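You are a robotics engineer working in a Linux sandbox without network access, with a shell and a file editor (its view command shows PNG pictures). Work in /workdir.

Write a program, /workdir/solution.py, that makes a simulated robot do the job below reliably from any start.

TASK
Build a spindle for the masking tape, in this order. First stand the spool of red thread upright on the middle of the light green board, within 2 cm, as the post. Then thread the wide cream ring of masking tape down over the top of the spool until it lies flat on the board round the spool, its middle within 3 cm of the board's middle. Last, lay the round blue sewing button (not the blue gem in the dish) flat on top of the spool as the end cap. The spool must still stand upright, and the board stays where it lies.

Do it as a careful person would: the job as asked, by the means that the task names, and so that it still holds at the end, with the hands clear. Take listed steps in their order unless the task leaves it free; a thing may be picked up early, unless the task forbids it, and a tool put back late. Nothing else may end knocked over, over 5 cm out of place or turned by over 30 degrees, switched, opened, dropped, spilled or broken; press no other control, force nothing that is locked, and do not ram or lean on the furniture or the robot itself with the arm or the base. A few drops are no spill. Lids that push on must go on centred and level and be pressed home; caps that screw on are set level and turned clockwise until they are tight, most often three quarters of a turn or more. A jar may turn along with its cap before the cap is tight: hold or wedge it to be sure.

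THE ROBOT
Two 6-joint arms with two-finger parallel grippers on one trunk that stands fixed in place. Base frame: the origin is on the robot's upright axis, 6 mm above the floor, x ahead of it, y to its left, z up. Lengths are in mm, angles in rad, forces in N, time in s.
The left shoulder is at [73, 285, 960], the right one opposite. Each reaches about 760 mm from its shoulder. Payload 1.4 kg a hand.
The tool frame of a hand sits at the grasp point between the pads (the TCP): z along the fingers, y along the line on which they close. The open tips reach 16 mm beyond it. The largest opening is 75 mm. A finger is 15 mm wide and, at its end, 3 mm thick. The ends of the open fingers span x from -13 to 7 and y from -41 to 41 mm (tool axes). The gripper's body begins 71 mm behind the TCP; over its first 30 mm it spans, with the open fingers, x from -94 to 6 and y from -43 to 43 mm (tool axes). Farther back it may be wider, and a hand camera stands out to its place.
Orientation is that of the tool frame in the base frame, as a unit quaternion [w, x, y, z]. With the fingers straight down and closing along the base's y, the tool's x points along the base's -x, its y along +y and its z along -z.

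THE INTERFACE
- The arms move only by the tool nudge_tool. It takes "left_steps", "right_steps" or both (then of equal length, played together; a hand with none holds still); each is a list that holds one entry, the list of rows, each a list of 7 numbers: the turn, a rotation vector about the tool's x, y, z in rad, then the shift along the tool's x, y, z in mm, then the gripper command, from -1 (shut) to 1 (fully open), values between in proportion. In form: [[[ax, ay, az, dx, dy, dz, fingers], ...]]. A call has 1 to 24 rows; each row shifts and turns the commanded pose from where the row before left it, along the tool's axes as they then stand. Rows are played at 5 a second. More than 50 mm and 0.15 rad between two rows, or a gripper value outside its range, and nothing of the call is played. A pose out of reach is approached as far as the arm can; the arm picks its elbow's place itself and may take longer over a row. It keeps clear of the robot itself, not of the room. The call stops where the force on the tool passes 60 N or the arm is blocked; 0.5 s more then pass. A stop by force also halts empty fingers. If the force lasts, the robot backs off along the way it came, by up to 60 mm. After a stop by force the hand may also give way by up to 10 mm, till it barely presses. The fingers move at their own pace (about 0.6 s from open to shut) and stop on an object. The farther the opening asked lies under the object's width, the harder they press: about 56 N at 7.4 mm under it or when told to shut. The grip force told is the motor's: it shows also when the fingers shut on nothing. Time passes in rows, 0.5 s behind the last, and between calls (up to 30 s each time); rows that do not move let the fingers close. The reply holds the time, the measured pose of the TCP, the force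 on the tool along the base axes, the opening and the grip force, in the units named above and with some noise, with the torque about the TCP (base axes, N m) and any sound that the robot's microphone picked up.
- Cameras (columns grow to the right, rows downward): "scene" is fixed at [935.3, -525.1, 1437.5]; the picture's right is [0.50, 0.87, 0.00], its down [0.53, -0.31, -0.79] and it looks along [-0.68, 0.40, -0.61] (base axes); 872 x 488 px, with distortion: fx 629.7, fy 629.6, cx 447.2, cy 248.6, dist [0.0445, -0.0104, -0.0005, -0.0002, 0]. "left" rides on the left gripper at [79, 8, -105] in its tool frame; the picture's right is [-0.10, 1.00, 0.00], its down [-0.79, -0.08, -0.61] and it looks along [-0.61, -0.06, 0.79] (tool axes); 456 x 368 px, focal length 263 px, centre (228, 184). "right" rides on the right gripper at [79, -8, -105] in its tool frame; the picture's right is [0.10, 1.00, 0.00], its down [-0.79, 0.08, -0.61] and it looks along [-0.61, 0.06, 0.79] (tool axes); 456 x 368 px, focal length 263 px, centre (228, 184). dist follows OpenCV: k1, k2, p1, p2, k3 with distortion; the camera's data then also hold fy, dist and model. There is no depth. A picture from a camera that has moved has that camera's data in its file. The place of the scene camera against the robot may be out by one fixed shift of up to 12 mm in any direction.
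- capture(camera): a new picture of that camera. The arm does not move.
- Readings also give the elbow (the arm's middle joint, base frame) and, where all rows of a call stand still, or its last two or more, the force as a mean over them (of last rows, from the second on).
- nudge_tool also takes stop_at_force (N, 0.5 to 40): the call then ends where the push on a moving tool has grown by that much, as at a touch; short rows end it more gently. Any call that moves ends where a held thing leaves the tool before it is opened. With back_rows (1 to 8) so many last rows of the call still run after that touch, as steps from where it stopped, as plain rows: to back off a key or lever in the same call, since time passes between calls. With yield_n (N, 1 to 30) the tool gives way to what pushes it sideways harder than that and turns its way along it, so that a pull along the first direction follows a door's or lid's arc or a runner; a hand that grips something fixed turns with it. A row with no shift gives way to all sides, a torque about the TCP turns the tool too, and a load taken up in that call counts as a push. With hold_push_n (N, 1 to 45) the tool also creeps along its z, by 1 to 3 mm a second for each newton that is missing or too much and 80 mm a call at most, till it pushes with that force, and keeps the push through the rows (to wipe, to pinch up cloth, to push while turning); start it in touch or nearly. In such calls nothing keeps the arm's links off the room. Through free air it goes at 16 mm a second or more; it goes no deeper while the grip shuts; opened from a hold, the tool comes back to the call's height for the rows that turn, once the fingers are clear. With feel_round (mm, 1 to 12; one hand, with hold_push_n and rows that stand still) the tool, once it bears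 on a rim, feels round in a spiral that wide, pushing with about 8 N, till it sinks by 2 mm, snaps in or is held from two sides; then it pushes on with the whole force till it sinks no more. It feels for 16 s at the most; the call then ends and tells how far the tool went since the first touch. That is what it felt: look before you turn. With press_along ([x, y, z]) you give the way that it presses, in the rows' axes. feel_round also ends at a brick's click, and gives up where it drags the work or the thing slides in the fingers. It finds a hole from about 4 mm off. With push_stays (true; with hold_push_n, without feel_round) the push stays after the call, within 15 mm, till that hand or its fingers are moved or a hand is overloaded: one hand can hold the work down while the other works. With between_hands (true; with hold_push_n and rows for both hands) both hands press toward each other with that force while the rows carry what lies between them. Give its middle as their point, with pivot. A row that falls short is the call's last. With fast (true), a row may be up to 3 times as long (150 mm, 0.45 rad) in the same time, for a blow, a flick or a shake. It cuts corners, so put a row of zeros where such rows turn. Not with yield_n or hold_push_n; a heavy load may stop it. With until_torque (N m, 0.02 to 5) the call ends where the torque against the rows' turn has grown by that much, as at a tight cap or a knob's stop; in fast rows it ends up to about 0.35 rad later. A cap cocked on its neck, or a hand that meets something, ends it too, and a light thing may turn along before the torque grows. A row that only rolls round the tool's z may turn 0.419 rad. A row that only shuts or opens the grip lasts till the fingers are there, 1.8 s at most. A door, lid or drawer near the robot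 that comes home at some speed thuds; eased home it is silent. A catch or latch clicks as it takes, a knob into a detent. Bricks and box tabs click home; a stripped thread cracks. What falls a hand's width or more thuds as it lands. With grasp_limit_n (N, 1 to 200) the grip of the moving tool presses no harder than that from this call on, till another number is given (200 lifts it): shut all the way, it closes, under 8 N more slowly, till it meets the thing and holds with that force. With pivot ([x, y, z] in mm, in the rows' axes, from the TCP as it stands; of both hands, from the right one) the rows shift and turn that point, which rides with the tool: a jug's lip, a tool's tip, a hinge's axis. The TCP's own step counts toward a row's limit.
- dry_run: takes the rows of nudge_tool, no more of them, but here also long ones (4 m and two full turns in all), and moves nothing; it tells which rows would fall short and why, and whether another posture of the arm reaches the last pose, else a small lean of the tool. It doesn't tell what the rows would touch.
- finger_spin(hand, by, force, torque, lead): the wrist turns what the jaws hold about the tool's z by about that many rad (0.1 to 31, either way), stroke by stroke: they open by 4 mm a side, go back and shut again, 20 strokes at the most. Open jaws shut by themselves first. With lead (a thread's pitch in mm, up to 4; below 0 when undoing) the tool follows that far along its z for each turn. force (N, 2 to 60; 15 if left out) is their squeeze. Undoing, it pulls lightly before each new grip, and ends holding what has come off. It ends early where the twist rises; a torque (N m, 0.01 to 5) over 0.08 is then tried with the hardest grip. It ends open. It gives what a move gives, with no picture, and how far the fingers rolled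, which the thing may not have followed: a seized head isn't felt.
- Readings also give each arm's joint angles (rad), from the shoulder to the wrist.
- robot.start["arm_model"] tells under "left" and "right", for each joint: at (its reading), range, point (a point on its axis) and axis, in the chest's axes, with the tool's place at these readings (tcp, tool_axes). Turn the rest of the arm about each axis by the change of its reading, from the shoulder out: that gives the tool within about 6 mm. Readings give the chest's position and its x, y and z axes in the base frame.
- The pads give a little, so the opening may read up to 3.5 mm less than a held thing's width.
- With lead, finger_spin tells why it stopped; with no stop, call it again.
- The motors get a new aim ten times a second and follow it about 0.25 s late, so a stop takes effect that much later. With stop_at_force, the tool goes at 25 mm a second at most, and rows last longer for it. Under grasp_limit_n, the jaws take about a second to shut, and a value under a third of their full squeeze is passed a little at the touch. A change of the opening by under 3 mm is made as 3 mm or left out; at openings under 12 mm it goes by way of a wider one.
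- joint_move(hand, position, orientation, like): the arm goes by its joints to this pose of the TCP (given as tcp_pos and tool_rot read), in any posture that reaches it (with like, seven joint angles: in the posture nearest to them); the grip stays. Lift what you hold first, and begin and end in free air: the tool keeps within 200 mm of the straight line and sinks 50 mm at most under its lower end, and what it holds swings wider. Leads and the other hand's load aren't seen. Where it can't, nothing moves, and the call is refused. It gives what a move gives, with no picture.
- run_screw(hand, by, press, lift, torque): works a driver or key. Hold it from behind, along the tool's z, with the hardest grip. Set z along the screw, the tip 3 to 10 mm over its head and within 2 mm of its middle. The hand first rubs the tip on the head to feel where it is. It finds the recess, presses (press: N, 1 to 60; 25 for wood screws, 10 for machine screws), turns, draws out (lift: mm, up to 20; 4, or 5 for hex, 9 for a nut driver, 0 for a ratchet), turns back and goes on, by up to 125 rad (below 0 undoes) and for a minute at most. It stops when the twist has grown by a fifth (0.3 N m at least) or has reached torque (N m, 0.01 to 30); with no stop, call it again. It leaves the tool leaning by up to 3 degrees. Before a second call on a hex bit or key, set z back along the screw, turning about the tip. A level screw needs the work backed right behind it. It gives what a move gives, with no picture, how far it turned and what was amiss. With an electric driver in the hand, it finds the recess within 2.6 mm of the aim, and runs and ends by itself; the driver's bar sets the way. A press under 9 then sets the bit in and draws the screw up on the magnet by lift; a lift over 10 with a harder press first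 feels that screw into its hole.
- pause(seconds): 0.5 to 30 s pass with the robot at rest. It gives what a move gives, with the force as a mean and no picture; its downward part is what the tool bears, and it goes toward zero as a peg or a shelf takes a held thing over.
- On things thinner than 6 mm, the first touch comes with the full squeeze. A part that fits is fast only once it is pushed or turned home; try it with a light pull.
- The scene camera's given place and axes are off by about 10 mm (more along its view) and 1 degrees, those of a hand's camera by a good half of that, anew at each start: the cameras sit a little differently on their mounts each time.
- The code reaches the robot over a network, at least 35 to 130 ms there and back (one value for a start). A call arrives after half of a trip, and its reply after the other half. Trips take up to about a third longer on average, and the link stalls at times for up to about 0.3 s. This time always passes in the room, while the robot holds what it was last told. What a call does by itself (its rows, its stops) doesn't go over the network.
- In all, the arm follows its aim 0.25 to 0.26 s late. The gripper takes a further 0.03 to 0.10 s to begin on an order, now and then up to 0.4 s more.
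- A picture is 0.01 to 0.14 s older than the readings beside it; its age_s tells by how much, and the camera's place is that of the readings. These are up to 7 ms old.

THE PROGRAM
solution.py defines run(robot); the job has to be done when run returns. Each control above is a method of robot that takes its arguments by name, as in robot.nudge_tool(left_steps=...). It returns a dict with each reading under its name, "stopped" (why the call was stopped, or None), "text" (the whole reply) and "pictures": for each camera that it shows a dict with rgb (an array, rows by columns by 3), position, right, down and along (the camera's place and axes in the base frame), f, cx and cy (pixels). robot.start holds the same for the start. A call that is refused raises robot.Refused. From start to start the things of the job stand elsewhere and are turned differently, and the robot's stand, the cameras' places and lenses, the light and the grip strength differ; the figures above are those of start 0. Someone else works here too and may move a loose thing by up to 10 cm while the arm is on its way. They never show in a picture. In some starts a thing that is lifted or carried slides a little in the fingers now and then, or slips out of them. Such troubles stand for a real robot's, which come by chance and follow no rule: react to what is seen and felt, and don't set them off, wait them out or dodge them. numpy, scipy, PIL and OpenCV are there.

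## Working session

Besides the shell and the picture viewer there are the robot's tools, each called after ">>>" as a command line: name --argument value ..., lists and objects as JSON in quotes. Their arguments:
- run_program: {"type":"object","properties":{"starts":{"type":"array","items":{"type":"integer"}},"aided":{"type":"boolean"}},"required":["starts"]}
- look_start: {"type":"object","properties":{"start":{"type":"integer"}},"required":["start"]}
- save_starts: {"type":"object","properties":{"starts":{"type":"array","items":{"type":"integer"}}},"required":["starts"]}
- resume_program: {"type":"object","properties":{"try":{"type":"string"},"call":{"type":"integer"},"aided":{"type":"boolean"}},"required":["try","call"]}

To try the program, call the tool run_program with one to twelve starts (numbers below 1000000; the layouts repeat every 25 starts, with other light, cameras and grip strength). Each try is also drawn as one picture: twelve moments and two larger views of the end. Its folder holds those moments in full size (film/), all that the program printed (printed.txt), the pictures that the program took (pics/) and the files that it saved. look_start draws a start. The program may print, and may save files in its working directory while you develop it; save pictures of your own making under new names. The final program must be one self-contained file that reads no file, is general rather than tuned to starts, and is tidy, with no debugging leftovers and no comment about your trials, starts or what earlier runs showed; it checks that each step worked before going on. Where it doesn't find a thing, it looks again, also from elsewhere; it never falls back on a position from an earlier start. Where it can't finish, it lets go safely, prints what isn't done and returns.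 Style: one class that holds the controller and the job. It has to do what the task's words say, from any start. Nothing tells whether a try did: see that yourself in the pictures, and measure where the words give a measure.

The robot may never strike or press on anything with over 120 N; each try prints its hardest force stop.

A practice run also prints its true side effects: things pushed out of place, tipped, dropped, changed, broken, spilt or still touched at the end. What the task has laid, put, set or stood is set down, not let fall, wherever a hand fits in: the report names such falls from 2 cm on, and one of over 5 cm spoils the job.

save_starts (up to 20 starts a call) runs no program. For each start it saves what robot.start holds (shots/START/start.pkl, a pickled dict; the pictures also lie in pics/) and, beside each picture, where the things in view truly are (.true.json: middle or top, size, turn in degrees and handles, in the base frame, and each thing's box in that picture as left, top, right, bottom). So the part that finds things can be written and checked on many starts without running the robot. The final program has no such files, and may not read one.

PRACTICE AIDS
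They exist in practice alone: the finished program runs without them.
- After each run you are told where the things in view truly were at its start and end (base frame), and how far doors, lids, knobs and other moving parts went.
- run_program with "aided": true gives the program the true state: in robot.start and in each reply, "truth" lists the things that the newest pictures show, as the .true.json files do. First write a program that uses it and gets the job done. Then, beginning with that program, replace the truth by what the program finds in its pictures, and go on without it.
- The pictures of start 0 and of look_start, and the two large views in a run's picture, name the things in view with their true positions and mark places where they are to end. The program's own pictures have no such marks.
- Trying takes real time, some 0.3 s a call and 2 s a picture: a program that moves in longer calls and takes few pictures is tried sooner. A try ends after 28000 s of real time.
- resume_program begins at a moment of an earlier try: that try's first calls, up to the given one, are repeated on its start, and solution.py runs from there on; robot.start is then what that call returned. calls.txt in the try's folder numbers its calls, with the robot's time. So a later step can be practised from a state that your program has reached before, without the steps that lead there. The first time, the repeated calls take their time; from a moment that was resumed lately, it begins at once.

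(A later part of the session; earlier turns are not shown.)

View /tmp/m.png

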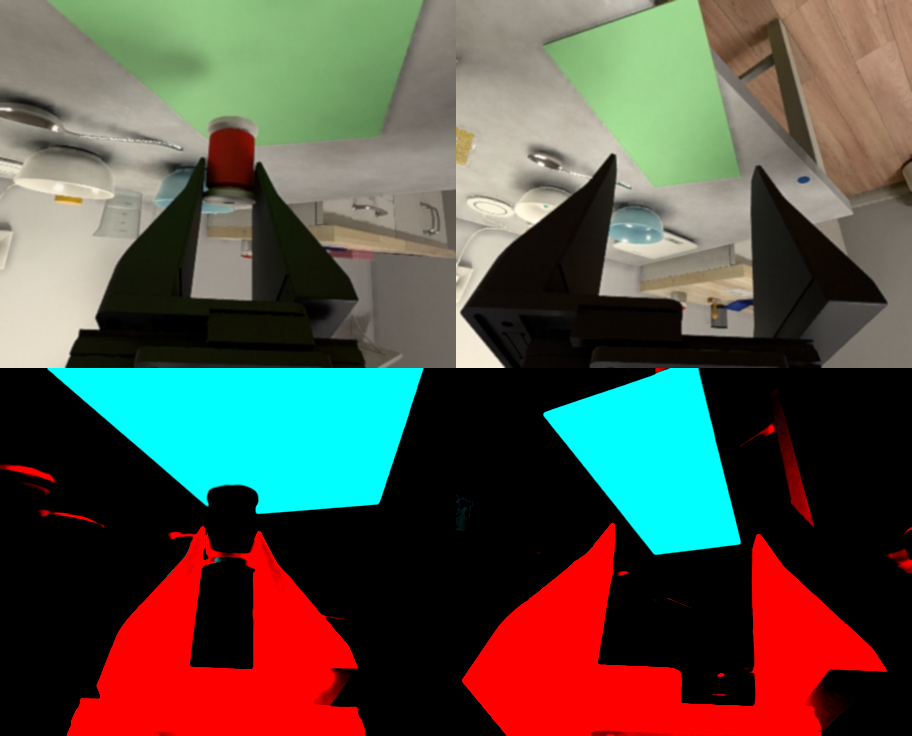

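```bash
cd /workdir && wc -l dev/part_*.py && cat dev/part_head.py dev/part_job.py
```

```text
   74 dev/part_find.py
  199 dev/part_head.py
  481 dev/part_job.py
  186 dev/part_motion.py
  215 dev/part_vision.py
 1155 total
"""Builds a spindle on the green board: thread spool, masking tape ring, button.

Lengths are in mm and angles in rad. The pose of a thing is that of the middle of its underside.
"""
from contextlib import suppress
from itertools import islice
from types import SimpleNamespace

import cv2
import numpy as np
from scipy import ndimage
from scipy.optimize import least_squares

UP = np.array([0.0, 0.0, 1.0])
LEVEL = np.eye(3)

# The robot.
JOINTS = [0, 1, 3, 4, 5, 6]                 # the readings that belong to real joints
ELBOW, WRIST, STRAIGHT_ELBOW = 2, 3, 0.24
EASY_POSTURE = np.array([0.0, 0.7, 1.2, 0.8, 1.57, 0.0])
FRICTION = np.array([5, 14, 8, 7, 6, 6]) / 1000        # how far each joint trails its aim
ERROR_SPREAD = np.repeat([0.15, 0.03, 25.0, 6.0, 0.008], [6, 3, 3, 3, 3])   # see actual and lens_pose
FINGERS_DOWN = np.diag([-1.0, 1.0, -1.0])
FULL_OPENING = 75.0
TIP = np.array([6.0, 0.0, 16.0])            # the fingertips' corner on the camera's side, tool frame
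CAMERA, CAMERA_RADIUS = np.array([85.0, 0.0, -113.0]), 15.0
PITCHES = np.radians(np.arange(0, 55, 2))   # outward leans of the fingers, which add reach
TWISTS = np.radians([0, 20, -20, 40, -40, 60, -60, 80, -80])
FARTHEST = 780.0                            # from an arm's base; things beyond that are not of the job
BEST_VIEW = np.array([-0.38, 0.0, 0.92])    # from the camera, past the fingertips, tool axes
CALIBRATION_VIEWS = [(380, 0, 0.1), (310, 0.5, 0), (350, -0.45, 0.25), (300, 0, 0.4), (250, 0, 0)]  # see view_from
SWEEP = [(500, 0.55), (470, 0.05), (470, -0.4), (650, -0.3), (650, 0.1), (650, 0.5)]    # reach and inward bearing
WORKSPACE = np.meshgrid(np.arange(200, 850, 2.5), np.arange(-700, 700, 2.5))

# The things.
HEIGHT = {"board": 4.0, "spool": 43.0, "tape": 25.0, "button": 3.4}
RADIUS = {"spool": 14.0, "tape": 55.6, "button": 10.55}
BOARD_HALF = np.array([150.0, 85.0])
THREAD_RADIUS, THREAD_START, FLANGE = 12.5, 6.2, 3.3
HOLE_RADIUS = 38.0
LEVEL_SPREAD, LEVEL_SLOPE = 1.5, 0.015      # how far a thing may seem off its level: on the board, and per mm from it
EDGE_BLEED = 0.5                            # by how many pixels a colour may spread beyond its thing's edge

# How each is gripped: the width between the pads, the opening before, the squeeze in N.
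WIDTH = {"spool": 2 * THREAD_RADIUS, "tape": RADIUS["tape"] - HOLE_RADIUS, "button": 2 * RADIUS["button"]}
OPENING = {"spool": 62.0, "tape": 44.0, "button": 40.0}
LETTING_GO = {"spool": 55.0, "tape": 30.0, "button": 40.0}
SQUEEZE = {"spool": 22.0, "tape": 35.0, "button": 18.0}
AIM = {"spool": (4, 5, 4), "tape": (4, 5, 3), "button": (1.8, 5, 2)}    # allowed miss: ahead, across, in height
LEAN = {"spool": 0.17, "tape": 0.01, "button": 0.15}        # how far it may lean in the hand without being righted
PLAY = {"spool": np.array([4, 1, 4, 0.03, 0.05, 0.03]),     # how it may shift and turn in the fingers, tool axes
        "tape": np.array([6, 2, 6, 0.1, 0.15, 0.1]),
        "button": np.array([2, 1, 1.5, 0.05, 0.2, 0.05])}

# The job.
STEPS = ["spool", "tape", "button"]
ALLOWED = {"spool": 11.0, "tape": 21.0, "button": 12.0}     # how far off the middle a thing counts as placed
MORE_ONCE_BUILT_ON = 5.0
CARRY = 38.0                                # height of a carried thing over the table, with room for it to slide
OVER_SPOOL = HEIGHT["spool"] + 25
ATTEMPTS = 45


def turn(vector):
    """The rotation matrix of a rotation vector."""
    return cv2.Rodrigues(np.asarray(vector, float))[0]


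def turn_vector(matrix):
    """The rotation vector of a rotation matrix."""
    skew = (matrix - matrix.T)[[2, 0, 1], [1, 2, 0]] / 2
    sine = np.linalg.norm(skew)
    return skew * np.arctan2(sine, (np.trace(matrix) - 1) / 2) / max(sine, 1e-12)


def turn_onto(a, b):
    """The smallest rotation that takes the unit vector a to the unit vector b."""
    axis = np.cross(a, b)
    sine = np.linalg.norm(axis)
    return turn(axis * np.arctan2(sine, a @ b) / max(sine, 1e-12))


def circles(radius, *heights):
    """Points on level circles round the z axis."""
    angle = np.linspace(0, 2 * np.pi, 72, endpoint=False)
    return np.vstack([np.c_[radius * np.cos(angle), radius * np.sin(angle), np.full(72, h)] for h in heights])


def ramp(value, low, high):
    """0 at low, 1 at high, straight in between."""
    return np.clip((value - low) / (high - low), 0, 1)


def apart(a, b):
    """The level distance between two points."""
    return float(np.hypot(a[0] - b[0], a[1] - b[1]))


class Spindle:
    """The controller of both arms and the job that they do."""

    def __init__(self, robot):
        self.robot = robot
        self.reading = robot.start
        self.arms = [self.make_arm(name) for name in ("right", "left")]
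        self.white = {}                     # camera -> colour of the grey table
        self.scene_serves = True            # whether the scene camera is the one that tells where the board is
        self.table = -np.inf                # height of the table top, once it is known
        self.things = {}                    # kind -> latest sighting
        self.homes = {}                     # kind -> where it was first picked up
        self.in_the_way = []                # what has to be put aside, the last first
        self.fallen = set()                 # what has slipped out of the fingers and not been picked up since
        self.refuted = {kind: [] for kind in RADIUS}    # places of sightings that have led nowhere

    # ------------------------------------------------------------------ arm model

    def make_arm(self, name):
        start = self.robot.start
        model, picture = start["arm_model"][name], start["pictures"][name]
        origin, chest = np.array(start["chest position"]), np.array(start["chest axes"])
        axes = np.array(model["axis"])[JOINTS] @ chest
        limits = np.array(model["range"])[JOINTS].T
        arm = SimpleNamespace(
            name=name, zero=np.array(model["at"])[JOINTS], axes=axes / np.linalg.norm(axes, axis=1)[:, None],
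            points=origin + np.array(model["point"])[JOINTS] @ chest,
            tcp=origin + np.array(model["tcp"]) @ chest, frame=self.square(np.array(model["tool_axes"]) @ chest),
            low=limits[0] + 0.04, high=limits[1] - 0.04,
            errors=np.zeros(len(ERROR_SPREAD)), calibrated=False, lags=np.outer([1, -1], FRICTION),
            fingers=1.0, held=None)
        arm.low[ELBOW] = STRAIGHT_ELBOW + 0.15
        arm.command = self.joints(arm)
        arm.lens = arm.frame.T @ (np.array(picture["position"]) - start[name + "_tcp_pos"])
        arm.sight = arm.frame.T @ self.square([picture[k] for k in ("right", "down", "along")])
        return arm

    @staticmethod
    def square(axes):
        """The rotation matrix nearest to the one with these columns."""
        u, _, v = np.linalg.svd(np.array(axes, float).T)
        return u @ v

    def joints(self, arm):
        return np.array(self.reading[arm.name + "_joint angles"], float)[JOINTS]

    @staticmethod
    def forward(arm, q):
        """Tool position, tool axes and Jacobian of the nominal arm."""
        rot, shift, axes, points = np.eye(3), np.zeros(3), [], []
        for axis, point, angle in zip(arm.axes, arm.points, q - arm.zero):
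            axes.append(rot @ axis)
            points.append(rot @ point + shift)
            rot = rot @ turn(axis * angle)
            shift = points[-1] - rot @ point
        tcp = rot @ arm.tcp + shift
        return tcp, rot @ arm.frame, np.c_[np.cross(axes, tcp - np.array(points)), axes].T

    def actual(self, arm, q, errors=None):
        """As forward, for the real arm: with its joint offsets, its sag and the shift of its base."""
        errors = arm.errors if errors is None else errors
        sag = self.forward(arm, q)[2][2] / 500 * np.r_[0, errors[6:9], 0, 0]
        tcp, rot, jacobian = self.forward(arm, q + errors[:6] - sag)
        return tcp + errors[9:12], rot, jacobian

    def tool(self, arm):
        return self.actual(arm, self.joints(arm))[:2]

    def lens_pose(self, arm, q, errors):
        """The real place and axes of the hand's camera, which is shifted and turned on its mount."""
        tcp, rot, _ = self.actual(arm, q, errors)
        return tcp + rot @ (arm.lens + errors[12:15]), rot @ turn(errors[15:18]) @ arm.sight

    def inverse(self, arm, position, rot, q, margin=0.0):
        """The joint readings near q that bring the real tool closest to a pose, and the miss that is left."""
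        low, high = arm.low + margin * np.array([1, 1, 4, 1, 1, 1]), arm.high - margin
        weight = np.repeat([1.0, 30.0], 3)
        q = np.clip(q, low, high)
        for _ in range(40):
            tcp, axes, jacobian = self.actual(arm, q)
            miss, jacobian = weight * np.r_[position - tcp, turn_vector(rot @ axes.T)], weight[:, None] * jacobian
            pull = jacobian.T @ miss
            jacobian[:, (q <= low) & (pull < 0) | (q >= high) & (pull > 0)] = 0
            step = np.linalg.solve(jacobian.T @ jacobian + (miss @ miss / 4 + 1) * np.eye(6), jacobian.T @ miss)
            q = np.clip(q + step, low, high)
            if abs(step).max() < 1e-4:
                break
        return q, np.linalg.norm(miss)

    def reaches(self, arm, position, rot):
        start = EASY_POSTURE + np.eye(6)[0] * self.bearing(arm, position)
        return self.inverse(arm, position, rot, start, margin=0.04)[1] < 0.25

    @staticmethod
    def bearing(arm, position):
        return np.arctan2(position[1] - arm.points[0][1], position[0] - arm.points[0][0])

    def attitude(self, arm, position, pitch, twist=0.0):
        """Tool axes with level jaws and the fingers leaning by pitch towards position, or twist beside it."""
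        return turn(UP * (self.bearing(arm, position) + twist)) @ turn([0, -pitch, 0]) @ FINGERS_DOWN

    # ------------------------------------------------------------------ knowing where things are

    def floor(self, position):
        """The point on the board or the table under a position."""
        board = self.things["board"]
        on_board = np.all(abs((position - board.position) @ board.rot)[:2] < BOARD_HALF)
        return np.r_[position[:2], self.table + HEIGHT["board"] * on_board]

    def sight(self, view, kind, near=None, within=40.0, touched=False):
        """Looks for a thing, anywhere or near a place, and notes where it is; touched if its level has been felt."""
        def spread(place):
            level = LEVEL_SPREAD + bool(view.arm) * LEVEL_SLOPE * apart(place, self.things["board"].position)
            return np.array([30, 30, 0.5 if touched else level, 0, 0, 0])

        if near is None:
            places = [self.floor(place) for place in self.guesses(view, kind, self.table)]
        else:
            places = [near] + [place if apart(place, near) < 25 else self.floor(place)
                               for place in self.guesses(view, kind, near[2]) if apart(place, near) < within]
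        refuted = [] if view.arm else self.refuted[kind]
        fits = [self.fit(view, kind, place, LEVEL, spread(place)) for place in places
                if self.nearby(place) and all(apart(place, wrong) > 25 for wrong in refuted)]
        fits = [seen for seen in fits if seen and seen.score > (0.6 if near is None else 0.52) and seen.share > 0.4]
        if not fits:
            return None
        self.things[kind] = max(fits, key=lambda seen: seen.share)
        return self.things[kind]

    def scene_views(self):
        """The scene camera's view as it is, and then with the arms drawn back to two places."""
        yield self.look()
        for outward in (0.0, 0.9):
            for arm in self.arms:
                self.park(arm, outward)
            yield self.look()

    def hand_views(self, arm, distance):
        """Views of a hand's camera that cover the board, once it is known, and the table within the arm's reach."""
        base, inward = arm.points[0], -np.sign(arm.points[0][1])
        targets = [base + turn(UP * inward * bearing) @ [reach, 0, -120] for reach, bearing in SWEEP]
        if arm.calibrated:
            targets = [self.goal("spool"), *map(self.floor, targets)]
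        for target in targets:
            yield self.view_from(arm, target, distance)

    def board_views(self):
        """Views that may show the whole board. All places are reckoned from the one that the arms are calibrated to."""
        if self.scene_serves:
            yield from self.scene_views()
        for arm in [arm for arm in self.arms if arm.calibrated] or self.arms:
            if not arm.calibrated:
                self.scene_serves, self.table, self.things = False, -np.inf, {}
            yield from self.hand_views(arm, 420)

    def survey(self):
        """Finds the board, and with it the table, and notes the untouched things that the same view shows."""
        for view in self.board_views():
            board = self.find_board(view)
            if board:
                break
        else:
            raise RuntimeError("the green board is nowhere to be seen")
        self.white.setdefault(view.camera, view.grey)
        known = self.things.get("board")
        if not known:
            self.table = board.position[2]
        board.position = self.cast(view, self.project(view, board.position), self.table)
        board.rot = turn_onto(board.rot[:, 2], UP) @ board.rot
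        if not known or apart(board.position, known.position) > 8 or abs(board.rot[:, 0] @ known.rot[:, 1]) > 0.04:
            self.things = {"board": board}
        for kind in RADIUS.keys() - self.things.keys() - self.homes.keys():
            self.sight(view, kind)

    def search(self, kind):
        """Looks for a thing: closely at the spindle if it can be there, then with the scene and the hand cameras."""
        if kind in self.homes:
            lost = [each for each in STEPS if each in self.homes and each not in self.things]
            self.inspect(next(arm for arm in self.arms if arm.calibrated), lost)
        if kind in self.things or any(self.sight(view, kind) for view in self.scene_views()):
            return
        for arm in self.arms:
            self.calibrate(arm)
            if any(self.sight(view, kind) for view in self.hand_views(arm, 300)):
                return
        if kind != "button" or kind not in self.homes or not self.in_place("tape"):
            raise RuntimeError(f"the {kind} is nowhere to be seen")
        self.in_the_way = ["button", "tape"]        # the ring can hide a button that has fallen into it

    def refute(self, kind, place):
        """Notes that a sighting has led nowhere. True if one at this place has done so before."""
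        self.refuted[kind].append(place)
        return any(apart(place, earlier) < 10 for earlier in self.refuted[kind][:-1])

    def calibrate(self, arm):
        """Learns the arm's errors from views of the board, unless they are known."""
< truncated lines 302-392 >
...      if self.threaded(kind, place):
                usual = np.sign(self.bearing(arm, self.goal("tape")) - self.bearing(arm, place)) or 1.0
            for side in (usual, -usual) if kind == "tape" else (usual,):
                serving = (pitch for pitch in PITCHES
                           if all(self.stance(arm, kind, end, pitch, side) for end in (place, goal)))
                pitches = list(islice(serving, 5))
                if pitches:
                    options.append((arm, pitches[len(pitches) // 2], side))
                    break
        return min(options, key=lambda option: option[1], default=None)

    def sight_again(self, arm, kind, allowed, straddled=False):
        """Looks at a thing with the hand's camera. Raises InterruptedError if it has gone or been moved.

        A thing that vanishes twice at one place as the fingers come round it is merely hidden by them.
        """
        known = self.things.pop(kind)
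        seen = self.sight(self.look(arm), kind, known.position, 140, touched=straddled and kind == "button")
        if not seen and self.refute(kind, known.position) and straddled:
            seen = self.things[kind] = known
        if not seen or apart(seen.position, known.position) > allowed:
            raise InterruptedError(f"the {kind} is not where it was")
        return seen.position

    def straddle(self, arm, kind, rot, hold):
        """Brings the open fingers round a thing until the hand's camera shows it between them; returns its place.

        The button is so thin that the fingertips have to rest on what it lies on. They are lifted for each
        correction, since dragging them would strain the arm, which would then spring off as they close.
        """
        thin, aim = kind == "button", self.things[kind].position - rot @ hold
        for tried in range(5):
            self.move(arm, aim + thin * 5 * UP, rot, tolerance=2.0)
            before = self.tool(arm)[0]
            if thin:
                self.lower(arm, aim[2], patience=5)
            position, axes = self.tool(arm)
            if thin:
                self.things[kind].position[2] = (position + axes @ hold)[2]
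            place = self.sight_again(arm, kind, 20, straddled=True)
            off = place - position - axes @ hold
            if np.all(abs(off @ np.c_[np.cross(axes[:, 1], UP), axes[:, 1], UP]) < np.add(AIM[kind], tried / 4)):
                return place
            aim = position + off + (before - position) * [0.35, 0.35, 0]
        raise InterruptedError(f"the fingers do not come to rest beside the {kind}")

    def pick(self, arm, kind, pitch, side):
        """Closes in on a thing, looking at it on the way, and lifts it."""
        place, hold = self.things[kind].position, self.hold(kind, pitch, side)
        self.rise(arm, 90)
        threaded = self.threaded(kind, place)
        self.set_opening(arm, (LETTING_GO if threaded else OPENING)[kind])
        for back, allowed in ((120, 50), (50, 20)):
            stance = self.stance(arm, kind, place, pitch, side)
            if not stance:
                raise InterruptedError(f"the {kind} needs another grip")
            position, rot = stance
            self.travel(arm, position - back * rot[:, 2], rot, clearance=10, pace=30 if back > 50 else 12)
            place = self.sight_again(arm, kind, allowed)
        self.move(arm, place - rot @ hold - 30 * rot[:, 2] + 6 * UP, rot, tolerance=4)
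        place = self.straddle(arm, kind, rot, hold)
        if not -3 < self.grip(arm, SQUEEZE[kind]) - WIDTH[kind] < 8:
            raise InterruptedError(f"the fingers missed the {kind}")
        position, axes = self.tool(arm)
        inside = (self.things.pop(kind).position - position) @ axes
        arm.held = SimpleNamespace(kind=kind, position=np.r_[inside[0], hold[1], inside[2]], rot=axes.T,
                                   pitch=pitch, side=side, origin=place)
        self.homes.setdefault(kind, place)
        self.fallen.discard(kind)
        self.move(arm, position + (OVER_SPOOL if threaded else CARRY) * UP, axes)
        self.check_held(arm)

    def check_held(self, arm):
        """Sees how the thing sits in the fingers now, and returns the view."""
        view, held = self.look(arm), arm.held
        position, rot = self.tool(arm)
        seen = self.fit(view, held.kind, position + rot @ held.position, rot @ held.rot, PLAY[held.kind], 16, rot)
        if seen and seen.score > 0.6:
            held.position, held.rot = (seen.position - position) @ rot, rot.T @ seen.rot
        return view

    def carrying(self, arm, place):
        """The tool pose that has the held thing level enough, with its underside at place."""
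        held = arm.held
        rot = self.attitude(arm, place - self.attitude(arm, place, held.pitch) @ held.position, held.pitch)
        levelling = turn_vector(turn_onto(rot @ held.rot[:, 2], UP))
        lean = np.linalg.norm(levelling) + 1e-9
        for angle in np.linspace(np.clip(lean - LEAN[held.kind], 0, 0.25), 0, 4):
            axes = turn(levelling * angle / lean) @ rot
            if self.reaches(arm, place - axes @ held.position, axes):
                break
        return place - axes @ held.position, axes

    def carry(self, arm, place):
        self.travel(arm, *self.carrying(arm, place), clearance=16, pace=18)
        return self.check_held(arm)

    def hover(self, arm, place, tolerance, pace=8.0):
        """Takes the held thing straight to a place in the air, and makes up for any sliding in the fingers."""
        self.move(arm, *self.carrying(arm, place), tolerance=tolerance + 1, pace=pace)
        self.check_held(arm)
        self.settle(arm, *self.carrying(arm, place), tolerance)

    def set_down(self, arm, place):
        """Lowers the held thing straight down until it bears on place, and lets go."""
        self.hover(arm, place + 10 * UP, tolerance=3)
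        self.lower(arm, self.carrying(arm, place)[0][2])
        self.let_go(arm, place)

    def let_go(self, arm, place):
        kind, arm.held = arm.held.kind, None
        self.things[kind] = SimpleNamespace(position=place, rot=LEVEL)
        self.set_opening(arm, LETTING_GO[kind])
        position, rot = self.tool(arm)
        self.move(arm, position - 45 * rot[:, 2] + 8 * UP, rot)

    def put_aside(self, arm, place):
        self.carry(arm, place + CARRY * UP)
        self.set_down(arm, place)

    def stand_spool(self, arm):
        if not self.true_up(self.carry(arm, self.goal("spool") + (CARRY - 4) * UP)):
            raise InterruptedError("the board is not where it was")
        self.set_down(arm, self.goal("spool"))

    def check_spool(self, view):
        """Notes where exactly the spool stands. Raises InterruptedError if it is not there any more."""
        self.true_up(view)
        if not self.sight(view, "spool", self.floor(self.things.pop("spool").position), within=20):
            raise InterruptedError("the spool is not where it was")

    def thread_tape(self, arm):
        spool, base = self.things["spool"].position, arm.points[0]
        beside = base + turn(UP * arm.held.side * 115 / apart(spool, base)) @ (spool - base)
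        self.check_spool(self.carry(arm, beside + (CARRY - 4) * UP))
        self.hover(arm, beside + OVER_SPOOL * UP, tolerance=5)
        # Off centre, the ring leaves more room for the finger inside it.
        place = self.goal("tape") - 5 * arm.held.side * self.tool(arm)[1][:, 1] * [1, 1, 0]
        self.hover(arm, place + OVER_SPOOL * UP, tolerance=5, pace=14)
        self.set_down(arm, place)

    def lay_button(self, arm):
        view = self.carry(arm, self.goal("button") + 16 * UP)
        for gap in (7.0, 2.5, 2.5, 2.5, 2.5, 2.5):
            self.check_spool(view)
            position, rot = self.tool(arm)
            off = position + rot @ arm.held.position - self.goal("button")
            if np.hypot(*off[:2]) < 3.5 and off[2] < 4.5:
                return self.let_go(arm, self.goal("button"))
            self.move(arm, *self.carrying(arm, self.goal("button") + gap * UP), tolerance=1.8, pace=4)
            view = self.check_held(arm)
        raise InterruptedError("the button does not come to rest over the spool")

    # ------------------------------------------------------------------ the job

    def goal(self, kind):
        if kind == "spool":
            return self.floor(self.things["board"].position)
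        spool = self.things["spool"].position
        return spool + HEIGHT["spool"] * UP if kind == "button" else spool

    def in_place(self, kind):
        if kind not in self.things or "spool" not in self.things:
            return False
        position, middle = self.things[kind].position, self.goal("button" if kind == "button" else "spool")
        built_on = any(self.in_place(later) for later in STEPS[STEPS.index(kind) + 1:])
        return (apart(position, middle) < ALLOWED[kind] + built_on * MORE_ONCE_BUILT_ON
                and abs(position[2] - middle[2]) < 10 and (kind != "tape" or self.threaded(kind, position)))

    def done(self, kind):
        """Whether a thing's step is done. A ring that merely fell into place is threaded again, if it can be."""
        if kind == "tape" and kind in self.fallen and self.in_place(kind):
            return not self.plan(kind, self.things[kind].position, self.goal(kind))
        return self.in_place(kind)

    def neighbours(self, kind, place, distance):
        """The other things that come within a distance of a place, the largest first."""
        others = sorted(RADIUS.keys() & self.things.keys() - {kind}, key=RADIUS.get, reverse=True)
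        return [other for other in others if apart(self.things[other].position, place) < RADIUS[other] + distance]

    def spare_places(self, kind):
        """Free places where a thing can wait: where it came from, and on the board's ends."""
        board = self.things["board"]
        offsets = [(93, 0)] if kind == "tape" else [(115, 45), (115, -45)]
        places = [self.homes[kind]] if kind in self.homes else []
        places += [self.floor(board.position + board.rot @ [end * x, y, 0]) for end in (-1, 1) for x, y in offsets]
        return [place for place in places if not self.neighbours(kind, place, RADIUS[kind] + 5)
                and apart(place, self.things[kind].position) > 30 and apart(place, board.position) > 90]

    def route(self, kind):
        """A plan for moving a thing, and the spare place that it goes to if not to its goal.

        A thing goes to a spare place when it is in the way, or when only the other arm reaches its goal.
        """
        place, aside = self.things[kind].position, kind in self.in_the_way
        plan = not aside and self.plan(kind, place, self.goal(kind))
        if plan:
            return plan, None
        for spare in self.spare_places(kind):
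            plan = self.plan(kind, place, spare)
            if plan and (aside or self.plan(kind, spare, self.goal(kind))):
                return plan, spare
        return None, None

    def transfer(self, kind, arm, pitch, side, spare):
        """Brings a thing to a spare place, or to its goal and checks it there. A new arm is only calibrated."""
        placed = [other for other in STEPS if other != kind and self.in_place(other)]
        if not arm.calibrated:
            self.calibrate(arm)
            self.inspect(arm, placed)
            return
        self.make_room_for(arm)
        self.pick(arm, kind, pitch, side)
        if spare is None:
            {"spool": self.stand_spool, "tape": self.thread_tape, "button": self.lay_button}[kind](arm)
            self.inspect(arm, placed + [kind])
        else:
            self.put_aside(arm, spare)
            del self.in_the_way[-1:]

    def work_on(self, kind):
        """Moves a thing, or notes what has to be put aside first. One that seems out of reach is looked for anew."""
        strays = [other for other in self.neighbours(kind, self.goal("spool"), RADIUS["tape"] + 20)
                  if other not in STEPS[:STEPS.index(kind)]]
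        close, near = ([other for other in self.neighbours(kind, self.things[kind].position, RADIUS[kind] + gap)
                        if other not in self.in_the_way] for gap in (18, 50))
        plan, spare = self.route(kind)
        if strays and not self.in_the_way:
            self.in_the_way = strays[:1]
        elif near and not plan or close and kind == "button":
            self.in_the_way = (self.in_the_way or [kind]) + near[:1]
        elif plan:
            self.transfer(kind, *plan, spare)
        elif self.refute(kind, self.things.pop(kind).position):
            raise RuntimeError(f"the {kind} is out of reach")
        else:
            for arm in self.arms:
                self.calibrate(arm)

    def free_hands(self):
        """Puts back what a hand still holds, and draws empty fingers away from the table."""
        for arm in self.arms:
            if arm.held:
                self.put_aside(arm, arm.held.origin)
            elif self.tool(arm)[0][2] < self.table + 100:
                self.set_opening(arm, np.clip(self.width(arm) + 6 * (arm.fingers == -1), 30, FULL_OPENING))
                self.rise(arm, 110)

    def take_stock(self):
        """At the start and after a setback: frees the hands and sees how things stand."""
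        self.free_hands()
        for arm in self.arms:
            if arm.calibrated and apart(self.tool(arm)[0], self.goal("spool")) < 130:
                self.inspect(arm, [kind for kind in STEPS if kind not in self.things or self.in_place(kind)])
        self.survey()

    def build(self):
        """Works until every thing is in its place. Raises RuntimeError if that can't be done."""
        in_doubt = True
        for _ in range(ATTEMPTS):
            try:
                if in_doubt:
                    self.take_stock()
                    in_doubt = False
                to_do = self.in_the_way[-1:] or [kind for kind in STEPS if not self.done(kind)]
                if not to_do:
                    return
                if to_do[0] in self.things:
                    self.work_on(to_do[0])
                else:
                    self.search(to_do[0])
            except InterruptedError as setback:
                print("Trying again:", setback)
                in_doubt = True
        raise RuntimeError("too many attempts failed")

    def withdraw(self):
        for _ in range(3):
            with suppress(InterruptedError):
                self.free_hands()
                for arm in self.arms:
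                    self.park(arm)
                return

    def run(self):
        try:
            self.build()
            outcome = "The spindle is built."
        except RuntimeError as trouble:
            outcome = f"Not placed: {', '.join(kind for kind in STEPS if not self.in_place(kind))} ({trouble})."
        self.withdraw()
        print(outcome)


def run(robot):
    Spindle(robot).run()
```

```bash
cd /workdir && cat dev/part_find.py
```

```text
    # ------------------------------------------------------------------ finding things

    def nearby(self, place):
        return any(np.linalg.norm(place - arm.points[0]) < FARTHEST for arm in self.arms)

    def find_board(self, view):
        """The board in a view that shows most of it.

        Its known size tells how far off it is. By that, a smaller green thing seems out of reach or under the table.
        """
        labels, count = ndimage.label(ndimage.binary_opening(view.like["board"] > 0.5))
        sizes = ndimage.sum(labels > 0, labels, range(1, count + 1))
        for label in np.argsort(-sizes)[:4]:
            if sizes[label] < 400:
                break
            patch = self.cast(view, np.argwhere(labels == label + 1)[:, ::-1], view.eye[2] - 500)
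            middle, sides, angle = cv2.minAreaRect(patch[:, :2].astype(np.float32))
            scale = min(2 * BOARD_HALF / sorted(np.add(sides, 1), reverse=True))
            position = view.eye + scale * (np.r_[middle, patch[0, 2]] - view.eye) - HEIGHT["board"] * UP
            rot = turn(UP * np.radians(angle if sides[0] > sides[1] else angle + 90))
            board = self.fit(view, "board", position, rot, np.array([50, 50, 50, 0.03, 0.03, 0.2]), span=16)
            if board and board.share > 0.72 and self.nearby(board.position) and board.position[2] > self.table - 60:
                return board
        return None

    def match_board(self, view):
        """The known board in a view that shows a part of it, from a camera whose pose is only roughly known."""
        board, step = self.things["board"], 5.0
        x, y = np.mgrid[-350:350:step, -350:350:step]
        places = board.position + np.dstack([x, y, 0 * x]) @ board.rot.T
        pixels = self.project(view, places)
        plan = self.sample(view.like["board"] - 0.3 * (1 - view.like["robot"]), pixels) * self.in_frame(view, pixels)
        match = ndimage.uniform_filter(plan, (2 * BOARD_HALF / step).astype(int), mode="constant")
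        place = places.reshape(-1, 3)[np.argmax(match - np.hypot(x, y) / 5000)]
        seen = self.fit(view, "board", place, board.rot, np.repeat([40, 0.1], 3), span=48)
        return seen if seen and seen.score > 0.7 and seen.share > 0.3 else None

    def guesses(self, view, kind, height):
        """The likeliest places on a level for a round thing, by the patches of its colour."""
        ring = kind == "tape"
        x, y = WORKSPACE
        pixels = self.project(view, np.dstack([x, y, np.full_like(x, height + HEIGHT[kind] / (1 if ring else 2))]))
        plan = self.sample(view.like[kind], pixels) * self.in_frame(view, pixels, 0)
        radius = (x[0, 1] - x[0, 0]) * np.hypot(*np.mgrid[-36:37, -36:37])
        inside = (radius < RADIUS[kind]) & (radius >= ring * HOLE_RADIUS)
        around = (abs(radius - RADIUS[kind] - 25) < 8) | (radius < ring * (HOLE_RADIUS - 4))
        match = cv2.filter2D(plan, -1, inside / inside.sum() - around / around.sum())
        match = cv2.GaussianBlur(match, (0, 0), 1.5)
        peaks = (match == ndimage.maximum_filter(match, 15)) & (match > 0.03)
        return [np.array([x[peaks][i], y[peaks][i], height]) for i in np.argsort(-match[peaks])[:5]]

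    def solve_errors(self, arm, sightings, tips, board):
        """The arm's errors that best explain where its camera saw the board and the fingertips, and the misfit."""
        floor = np.diag(np.repeat([0.5, 0.002], 3) ** 2)
        weights = [np.linalg.cholesky(np.linalg.inv(seen.covariance + floor)).T
                   for _, seen in sightings]

        def misses(scaled):
            errors, rows = scaled * ERROR_SPREAD, [scaled]
            for (view, seen), weight in zip(sightings, weights):
                eye, rot = self.lens_pose(arm, view.joints, errors)
                change = rot @ view.rot.T
                rows.append(weight @ np.r_[eye + change @ (seen.position - view.eye) - board.position,
                                           turn_vector(change @ seen.rot @ board.rot.T)])
            mount = SimpleNamespace(eye=arm.lens + errors[12:15], rot=turn(errors[15:18]) @ arm.sight,
                                    focal=view.focal, centre=view.centre)
            if tips:
                pixels, points = (np.median(each, 0) for each in zip(*tips))
                rows.append((self.project(mount, points) - pixels).ravel() / 0.25)
            return np.concatenate(rows)

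        result = least_squares(misses, arm.errors / ERROR_SPREAD, method="lm")
        return result.x * ERROR_SPREAD, 2 * result.cost / len(sightings)
```

```bash
cd /workdir && sed -n 88,196p dev/part_job.py
```

```text
    def refute(self, kind, place):
        """Notes that a sighting has led nowhere. True if one at this place has done so before."""
        self.refuted[kind].append(place)
        return any(apart(place, earlier) < 10 for earlier in self.refuted[kind][:-1])

    def calibrate(self, arm):
        """Learns the arm's errors from views of the board, unless they are known."""
        for _ in range(3):
            if arm.calibrated:
                return
            self.survey()
            board, sightings, tips, misfit = self.things["board"], [], [], np.inf
            # Most of an arm's shift is the scene camera's error, which the arms share.
            arm.errors = np.zeros_like(arm.errors)
            arm.errors[9:12] = sum(other.errors[9:12] for other in self.arms if other.calibrated)
            self.set_opening(arm, FULL_OPENING)
            for distance, twist, lean in CALIBRATION_VIEWS:
                view = self.view_from(arm, board.position, distance, twist, lean)
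                self.white.setdefault(view.camera, view.grey)
                seen = self.match_board(view)
                tips += filter(None, [self.fingertips(view)])
                if seen:
                    sightings.append((view, seen))
                    arm.errors, misfit = self.solve_errors(arm, sightings, tips, board)
            arm.calibrated = len(sightings) >= 3 and len(tips) > 0 and misfit < 100
            if not arm.calibrated:
                arm.errors = np.zeros_like(arm.errors)
                self.park(arm)
            arm.low[ELBOW] = STRAIGHT_ELBOW + 0.15 + max(-0.05, -arm.errors[ELBOW])
        if not arm.calibrated:
            raise RuntimeError(f"the {arm.name} hand's camera does not find the board")

    def true_up(self, view):
        """Corrects a hand camera's view, and its arm's model, by the board. False if the board does not lie there."""
        board = self.things["board"]
        seen = self.fit(view, "board", board.position, board.rot, np.repeat([6, 0.02], 3), span=32)
        if not seen or seen.score < 0.6 or np.linalg.norm(seen.position - board.position) > 16:
            return False
        view.eye += board.position - seen.position
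        view.arm.errors[9:12] += board.position - seen.position
        return True

    def inspect(self, arm, kinds):
        """Looks at the board's middle, if need be from several sides, and notes which of the things are there."""
        for kind in kinds:
            self.things.pop(kind, None)
        for twist in (0.0, 0.6, -0.6):
            if all(kind in self.things for kind in kinds):
                return
            view = self.view_from(arm, self.goal("spool") + 20 * UP, 230, twist, lean=0.1)
            if not self.true_up(view) and twist == 0:
                self.park(arm)
                self.survey()
            for kind in kinds:
                if kind not in self.things and (kind == "spool" or "spool" in self.things):
                    self.sight(view, kind, self.goal(kind))
                if kind not in self.things:
                    self.sight(view, kind, self.goal("spool"), within=130)

    # ------------------------------------------------------------------ picking and placing

    @staticmethod
    def hold(kind, pitch, side):
        """Where a thing's underside is in the tool frame when it is gripped; a ring hangs to one side."""
        up = np.array([-np.sin(pitch), 0.0, -np.cos(pitch)])
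        if kind == "spool":
            return np.array([0.0, 0.0, 6.0]) - 27 * up
        if kind == "tape":
            return np.array([-3.0, side * (RADIUS[kind] + HOLE_RADIUS) / 2, -3.0]) - HEIGHT[kind] * up
        inward = np.array([np.cos(pitch), 0.0, -np.sin(pitch)])
        return TIP + np.interp(pitch, [0, 0.2, 0.42, 0.6], [-5.0, -3.5, 0.5, 4.0]) * inward

    def threaded(self, kind, place):
        """Whether this is the ring, lying round the spool."""
        return kind == "tape" and "spool" in self.things and apart(self.goal("tape"), place) < HOLE_RADIUS

    def stance(self, arm, kind, place, pitch, side):
        """A tool pose, in reach and with room for the hand, that holds a thing at place; or None."""
        hold, lift = self.hold(kind, pitch, side), OVER_SPOOL if kind == "tape" else 20
        tips = np.array([[x, y * (OPENING[kind] / 2 + 6), TIP[2]] for x in (-8, 10) for y in (-1, 1)])
        for twist in TWISTS:
            rot = self.attitude(arm, place - self.attitude(arm, place, pitch, twist) @ hold, pitch, twist)
            position = place - rot @ hold
            if ((position + rot @ CAMERA)[2] - CAMERA_RADIUS < place[2] + 8
                    or not all(self.reaches(arm, position + height * UP, rot) for height in (0, lift))):
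                return None
            highest = max(self.floor(tip)[2] for tip in position + tips @ rot.T)
            on_edge = kind == "button" and highest > self.floor(place)[2]
            if not on_edge and self.headroom(arm, position, rot, LETTING_GO[kind], margin=2, ignore=kind) > -1:
                return position, rot
        return None

    def plan(self, kind, place, goal):
        """The arm, pitch and side that take a thing from place to goal most steeply, with reach to spare; or None."""
        options = []
        for arm in self.arms:
            usual = np.sign(self.bearing(arm, place) - self.bearing(arm, goal)) or 1.0
            if self.threaded(kind, place):
                usual = np.sign(self.bearing(arm, self.goal("tape")) - self.bearing(arm, place)) or 1.0
            for side in (usual, -usual) if kind == "tape" else (usual,):
                serving = (pitch for pitch in PITCHES
                           if all(self.stance(arm, kind, end, pitch, side) for end in (place, goal)))
                pitches = list(islice(serving, 5))
                if pitches:
                    options.append((arm, pitches[len(pitches) // 2], side))
                    break
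        return min(options, key=lambda option: option[1], default=None)
```

```bash
cd /workdir && cat dev/part_vision.py
```

```text
    # ------------------------------------------------------------------ pictures

    def look(self, arm=None):
        """A view from an arm's camera, or from the scene camera."""
        camera = arm.name if arm else "scene"
        picture = self.robot.capture(camera=camera)["pictures"][camera]
        rgb = np.asarray(picture["rgb"], np.float32)
        focal, centre = picture["f"], np.array([picture["cx"], picture["cy"]]) - 0.5
        if "dist" in picture:
            given, wanted = (np.array([[focal, 0, centre[0]], [0, fy, centre[1]], [0, 0, 1]])
                             for fy in (picture["fy"], focal))
            rgb = cv2.undistort(rgb, given, np.array(picture["dist"], float), None, wanted)
        view = SimpleNamespace(arm=arm, camera=camera, focal=focal, centre=centre)
        if arm:
            view.joints = self.joints(arm)
            view.eye, view.rot = self.lens_pose(arm, view.joints, arm.errors)
        else:
            view.eye = np.array(picture["position"], float)
            view.rot = self.square([picture[k] for k in ("right", "down", "along")])
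        view.rgb = cv2.GaussianBlur(rgb, (0, 0), 0.6)
        smooth = cv2.GaussianBlur(rgb, (0, 0), 0.9) + 4
        view.grey = self.commonest_grey(smooth)
        white = self.white.get(camera, view.grey)
        view.like = self.colour_classes(smooth * (white.mean() / white))
        return view

    @staticmethod
    def tints(rgb):
        """How warm and how green colours are, whatever their brightness."""
        red, green, blue = np.moveaxis(np.log(rgb), -1, 0)
        return red - blue, green - (red + blue) / 2

    def commonest_grey(self, rgb):
        pixels = rgb[::3, ::3].reshape(-1, 3)
        warm, green = self.tints(pixels)
        weight = pixels.mean(1) ** 2 * (pixels.max(1) < 254)
        count, edges, _ = np.histogram2d(warm, green, 60, [[-0.3, 0.3]] * 2, weights=weight)
        i, j = np.unravel_index(ndimage.gaussian_filter(count, 1.2).argmax(), count.shape)
        weight *= (abs(warm - edges[i] - 0.005) < 0.035) & (abs(green - edges[j] - 0.005) < 0.025)
        return (weight @ pixels + 1) / (weight.sum() + 1)

    def colour_classes(self, rgb):
        """For each kind of thing, and for the black robot, how well each pixel's colour suits it (0 to 1)."""
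        red, green, blue = np.moveaxis(rgb, -1, 0)
        warm, greenness = self.tints(rgb)
        top = rgb.max(2)
        light = top / np.percentile(top[::4, ::4], 88)
        colourful = top - rgb.min(2)
        return {
            "board": ramp(greenness, 0.12, 0.24) * ramp(abs(warm), 0.55, 0.35) * ramp(light, 0.25, 0.4),
            "spool": ramp(np.log(red / np.maximum(green, blue)), 0.4, 0.7) * ramp(red - green, 15, 35),
            "button": ramp(-warm, 0.12, 0.3) * ramp(np.log(blue / green), 0.08, 0.2) * ramp(blue - red, 10, 28),
            "tape": (ramp(warm, 0.06, 0.13) * ramp(warm, 0.63, 0.5) * ramp(light, 0.22, 0.35)
                     * ramp(greenness, -0.11, -0.05) * ramp(greenness - 0.4 * warm, 0.24, 0.16)),
            "robot": ramp(light, 0.36, 0.24) * ramp(colourful, 30, 18)}

    @staticmethod
    def project(view, points):
        local = (points - view.eye) @ view.rot
        return view.focal * local[..., :2] / np.maximum(local[..., 2:], 1.0) + view.centre

    @staticmethod
    def cast(view, pixels, height):
        """Where the rays through pixels meet a level plane."""
        flat = (np.asarray(pixels, float) - view.centre) / view.focal
        rays = np.concatenate([flat, np.ones_like(flat[..., :1])], -1) @ view.rot.T
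        return view.eye + rays * (height - view.eye[2]) / np.minimum(rays[..., 2:], -1e-3)

    @staticmethod
    def sample(image, pixels):
        pixels = pixels.astype(np.float32)
        return cv2.remap(image, pixels[..., 0], pixels[..., 1], cv2.INTER_LINEAR, borderMode=cv2.BORDER_REPLICATE)

    @staticmethod
    def in_frame(view, pixels, margin=4):
        return np.all((pixels > margin) & (pixels < np.array(view.rgb.shape[1::-1]) - 1 - margin), -1)

    # ------------------------------------------------------------------ outlines

    @staticmethod
    def shape(kind, eye):
        """Points whose hull is a thing's coloured part, and points whose hull is cut out of it.

        All in the thing's frame, as seen from eye.
        """
        height = HEIGHT[kind]
        if kind == "board":
            corners = np.c_[BOARD_HALF * [[1, 1], [-1, 1], [-1, -1], [1, -1]], np.full(4, height)]
            return np.vstack(np.linspace(corners, np.roll(corners, 1, 0), 12)), None
        if kind == "button":
            return np.r_[circles(RADIUS[kind], 1.0, height - 1.0), circles(RADIUS[kind] - 0.8, 0, height)], None
        if kind == "tape":
            hole_shows = eye[2] - height > 0.1 * np.linalg.norm(eye)
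            return circles(RADIUS[kind], 0, height), circles(HOLE_RADIUS, height) if hole_shows else None
        thread = circles(THREAD_RADIUS, THREAD_START, height - THREAD_START)
        if THREAD_START < eye[2] < height - THREAD_START:
            return thread, None
        near_end = np.r_[circles(RADIUS[kind], 0, FLANGE), circles(THREAD_RADIUS, THREAD_START)]
        return thread, near_end if eye[2] < height / 2 else near_end * [1, 1, -1] + height * UP

    def rim(self, view, points, position, rot):
        """Evenly spread points along the hull of points in the picture, their normals, and the hull."""
        pixels = self.project(view, position + points @ rot.T)
        order = cv2.convexHull(pixels.astype(np.float32), returnPoints=False).ravel()
        ring = np.r_[order, order[0]]
        edges = np.diff(pixels[ring], axis=0)
        lengths = np.linalg.norm(edges, axis=1) + 1e-9
        ends = np.cumsum(lengths)
        count = int(np.clip(ends[-1] / 1.5, 24, 240))
        spots = (np.arange(count) + 0.5) * ends[-1] / count
        k = np.searchsorted(ends, spots)
        share = ((ends[k] - spots) / lengths[k])[:, None]
        normals = np.c_[edges[k, 1], -edges[k, 0]] / lengths[k, None]
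        return share * points[ring[k]] + (1 - share) * points[ring[k + 1]], normals, pixels[order].astype(np.float32)

    def outline(self, view, kind, position, rot):
        """Points on the outline of a thing's coloured part (its own frame) and their outward pixel normals."""
        solid, cut = self.shape(kind, rot.T @ (view.eye - position))
        solid = solid[(position + solid @ rot.T - view.eye) @ view.rot[:, 2] > 40]
        if len(solid) < 8:
            return solid, None
        points, normals, hull = self.rim(view, solid, position, rot)
        if cut is None:
            return points, normals
        cut_points, cut_normals, cut_hull = self.rim(view, cut, position, rot)

        def depth_in(polygon, some):
            return np.array([cv2.pointPolygonTest(polygon, (float(u), float(v)), True)
                             for u, v in self.project(view, position + some @ rot.T)])

        outer, inner = depth_in(cut_hull, points) < -1, depth_in(hull, cut_points) > 0
        return np.r_[points[outer], cut_points[inner]], np.r_[normals[outer], -cut_normals[inner]]

    def edges(self, view, kind, pixels, normals, span):
        """Along each normal: the distance to the edge of the thing's colour, and whether there is one."""
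        def profile(image, start, steps):
            return self.sample(image, pixels[:, None] + (start[:, None] + steps)[..., None] * normals[:, None])

        steps = np.arange(-span - 3, span + 3.1, 0.5)
        like = profile(view.like[kind], np.zeros(len(pixels)), steps)
        drop = ndimage.correlate1d(like, np.r_[np.ones(5), np.zeros(3), -np.ones(5)] / 5, mode="nearest")[:, 6:-6]
        best = np.argmax(drop * (1 - 0.35 * abs(steps[6:-6]) / span), 1)
        distance, found = steps[6:-6][best], drop[np.arange(len(best)), best] > 0.35
        for _ in range(2):
            colours = profile(view.rgb, distance, np.arange(-2.5, 2.6, 0.5))
            contrast = colours[:, :2].mean(1) - colours[:, -2:].mean(1)
            inside = np.einsum("nkc,nc->nk", colours - colours[:, -2:].mean(1)[:, None], contrast)
            inside = np.clip(inside / (np.sum(contrast ** 2, 1)[:, None] + 1), 0, 1)
            distance = distance + 0.5 * inside.sum(1) - 2.75
        found &= profile(view.like["robot"], distance, np.array([3.0, 4.5, 6.0])).min(1) < 0.5
        return distance, found & self.in_frame(view, pixels + distance[:, None] * normals)

    def fit(self, view, kind, position, rot, spread, span=8, axes=LEVEL):
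        """Fits a thing's outline to a view.

        spread says how far the thing may be shifted along axes and turned about them from the given pose.
        The result's score is the share of its unhidden outline that lies on edges of the right colour.
        """
        prior = np.diag(1 / np.maximum(np.r_[spread, EDGE_BLEED], 1e-6) ** 2)
        change, information = np.zeros(7), prior

        def pose():
            return position + axes @ change[:3], turn(axes @ change[3:6]) @ rot

        for reach in (span, span, span / 2, span / 4, 2, 2, 2):
            reach = max(2, round(reach))
            points, normals = self.outline(view, kind, *pose())
            if len(points) < 8:
                return None
            pixels = self.project(view, pose()[0] + points @ pose()[1].T)
            distance, found = self.edges(view, kind, pixels, normals, reach)
            if found.sum() < 8:
                return None
            targets = (pixels + distance[:, None] * normals)[found]
            for _ in range(3):
                levers = points[found] @ pose()[1].T
                local = (pose()[0] + levers - view.eye) @ view.rot
                miss = np.sum((targets - self.project(view, pose()[0] + levers)) * normals[found], 1) - change[6]
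                slope = np.c_[normals[found], -np.sum(normals[found] * local[:, :2], 1) / local[:, 2]]
                slope = (slope * view.focal / local[:, 2:]) @ view.rot.T
                jacobian = np.c_[slope @ axes, np.cross(levers, slope) @ axes, np.ones(len(miss))]
                weight = 200 / max(len(miss), 40) / (1 + (4 * miss / reach) ** 2)
                information = prior + jacobian.T @ (weight[:, None] * jacobian)
                change = change + np.linalg.solve(information, jacobian.T @ (weight * miss) - prior @ change)
        hidden = self.sample(view.like["robot"], pixels[:, None] + np.c_[[-3.0, 3.0]] * normals[:, None]).max(1) > 0.5
        slack = max(1.1, 0.75 * view.focal / np.linalg.norm(pose()[0] - view.eye))
        hits = found & (abs(distance - np.clip(change[6], -0.8, 0.8)) < slack)
        shown = hits | (self.in_frame(view, pixels) & ~hidden)
        return SimpleNamespace(position=pose()[0], rot=pose()[1], covariance=np.linalg.inv(information)[:6, :6],
                               score=hits.sum() / max(shown.sum(), 1), share=hits.mean())

    def fingertips(self, view):
        """The pixels of the two open fingertips and their places in the tool frame, or None."""
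        arm = view.arm
        width = self.width(arm)
        tips = TIP + np.outer([-1, 1], [0, width / 2 + 1.5, 0])
        tcp, rot = self.tool(arm)
        grey = view.rgb.max(2)
        pixels = []
        for tip in tips:
            guess, behind = self.project(view, tcp + np.array([tip, tip + [-4, 0, -12]]) @ rot.T)
            ahead = (guess - behind) / np.linalg.norm(guess - behind)
            across, along = np.meshgrid(np.arange(-36, 36, 0.25), np.arange(-45, 36, 0.25))
            grid = guess + along[..., None] * ahead + across[..., None] * [-ahead[1], ahead[0]]
            patch = self.sample(grey, grid)
            finger, ground = np.percentile(patch[:20], 10), np.median(patch[-120:])
            labels = ndimage.label(patch < (finger + ground) / 2)[0]
            body = labels == np.bincount(labels[0], weights=labels[0] > 0).argmax()
            end = along[body].max()
            cap = body & (along > end - 2.5)
            if ground < 2 * finger or end > 33 or np.ptp(across[cap]) > 12:
                return None
            pixels.append(grid[cap].mean(0) + (end - along[cap].mean()) * ahead)
        return np.array(pixels), tips
```

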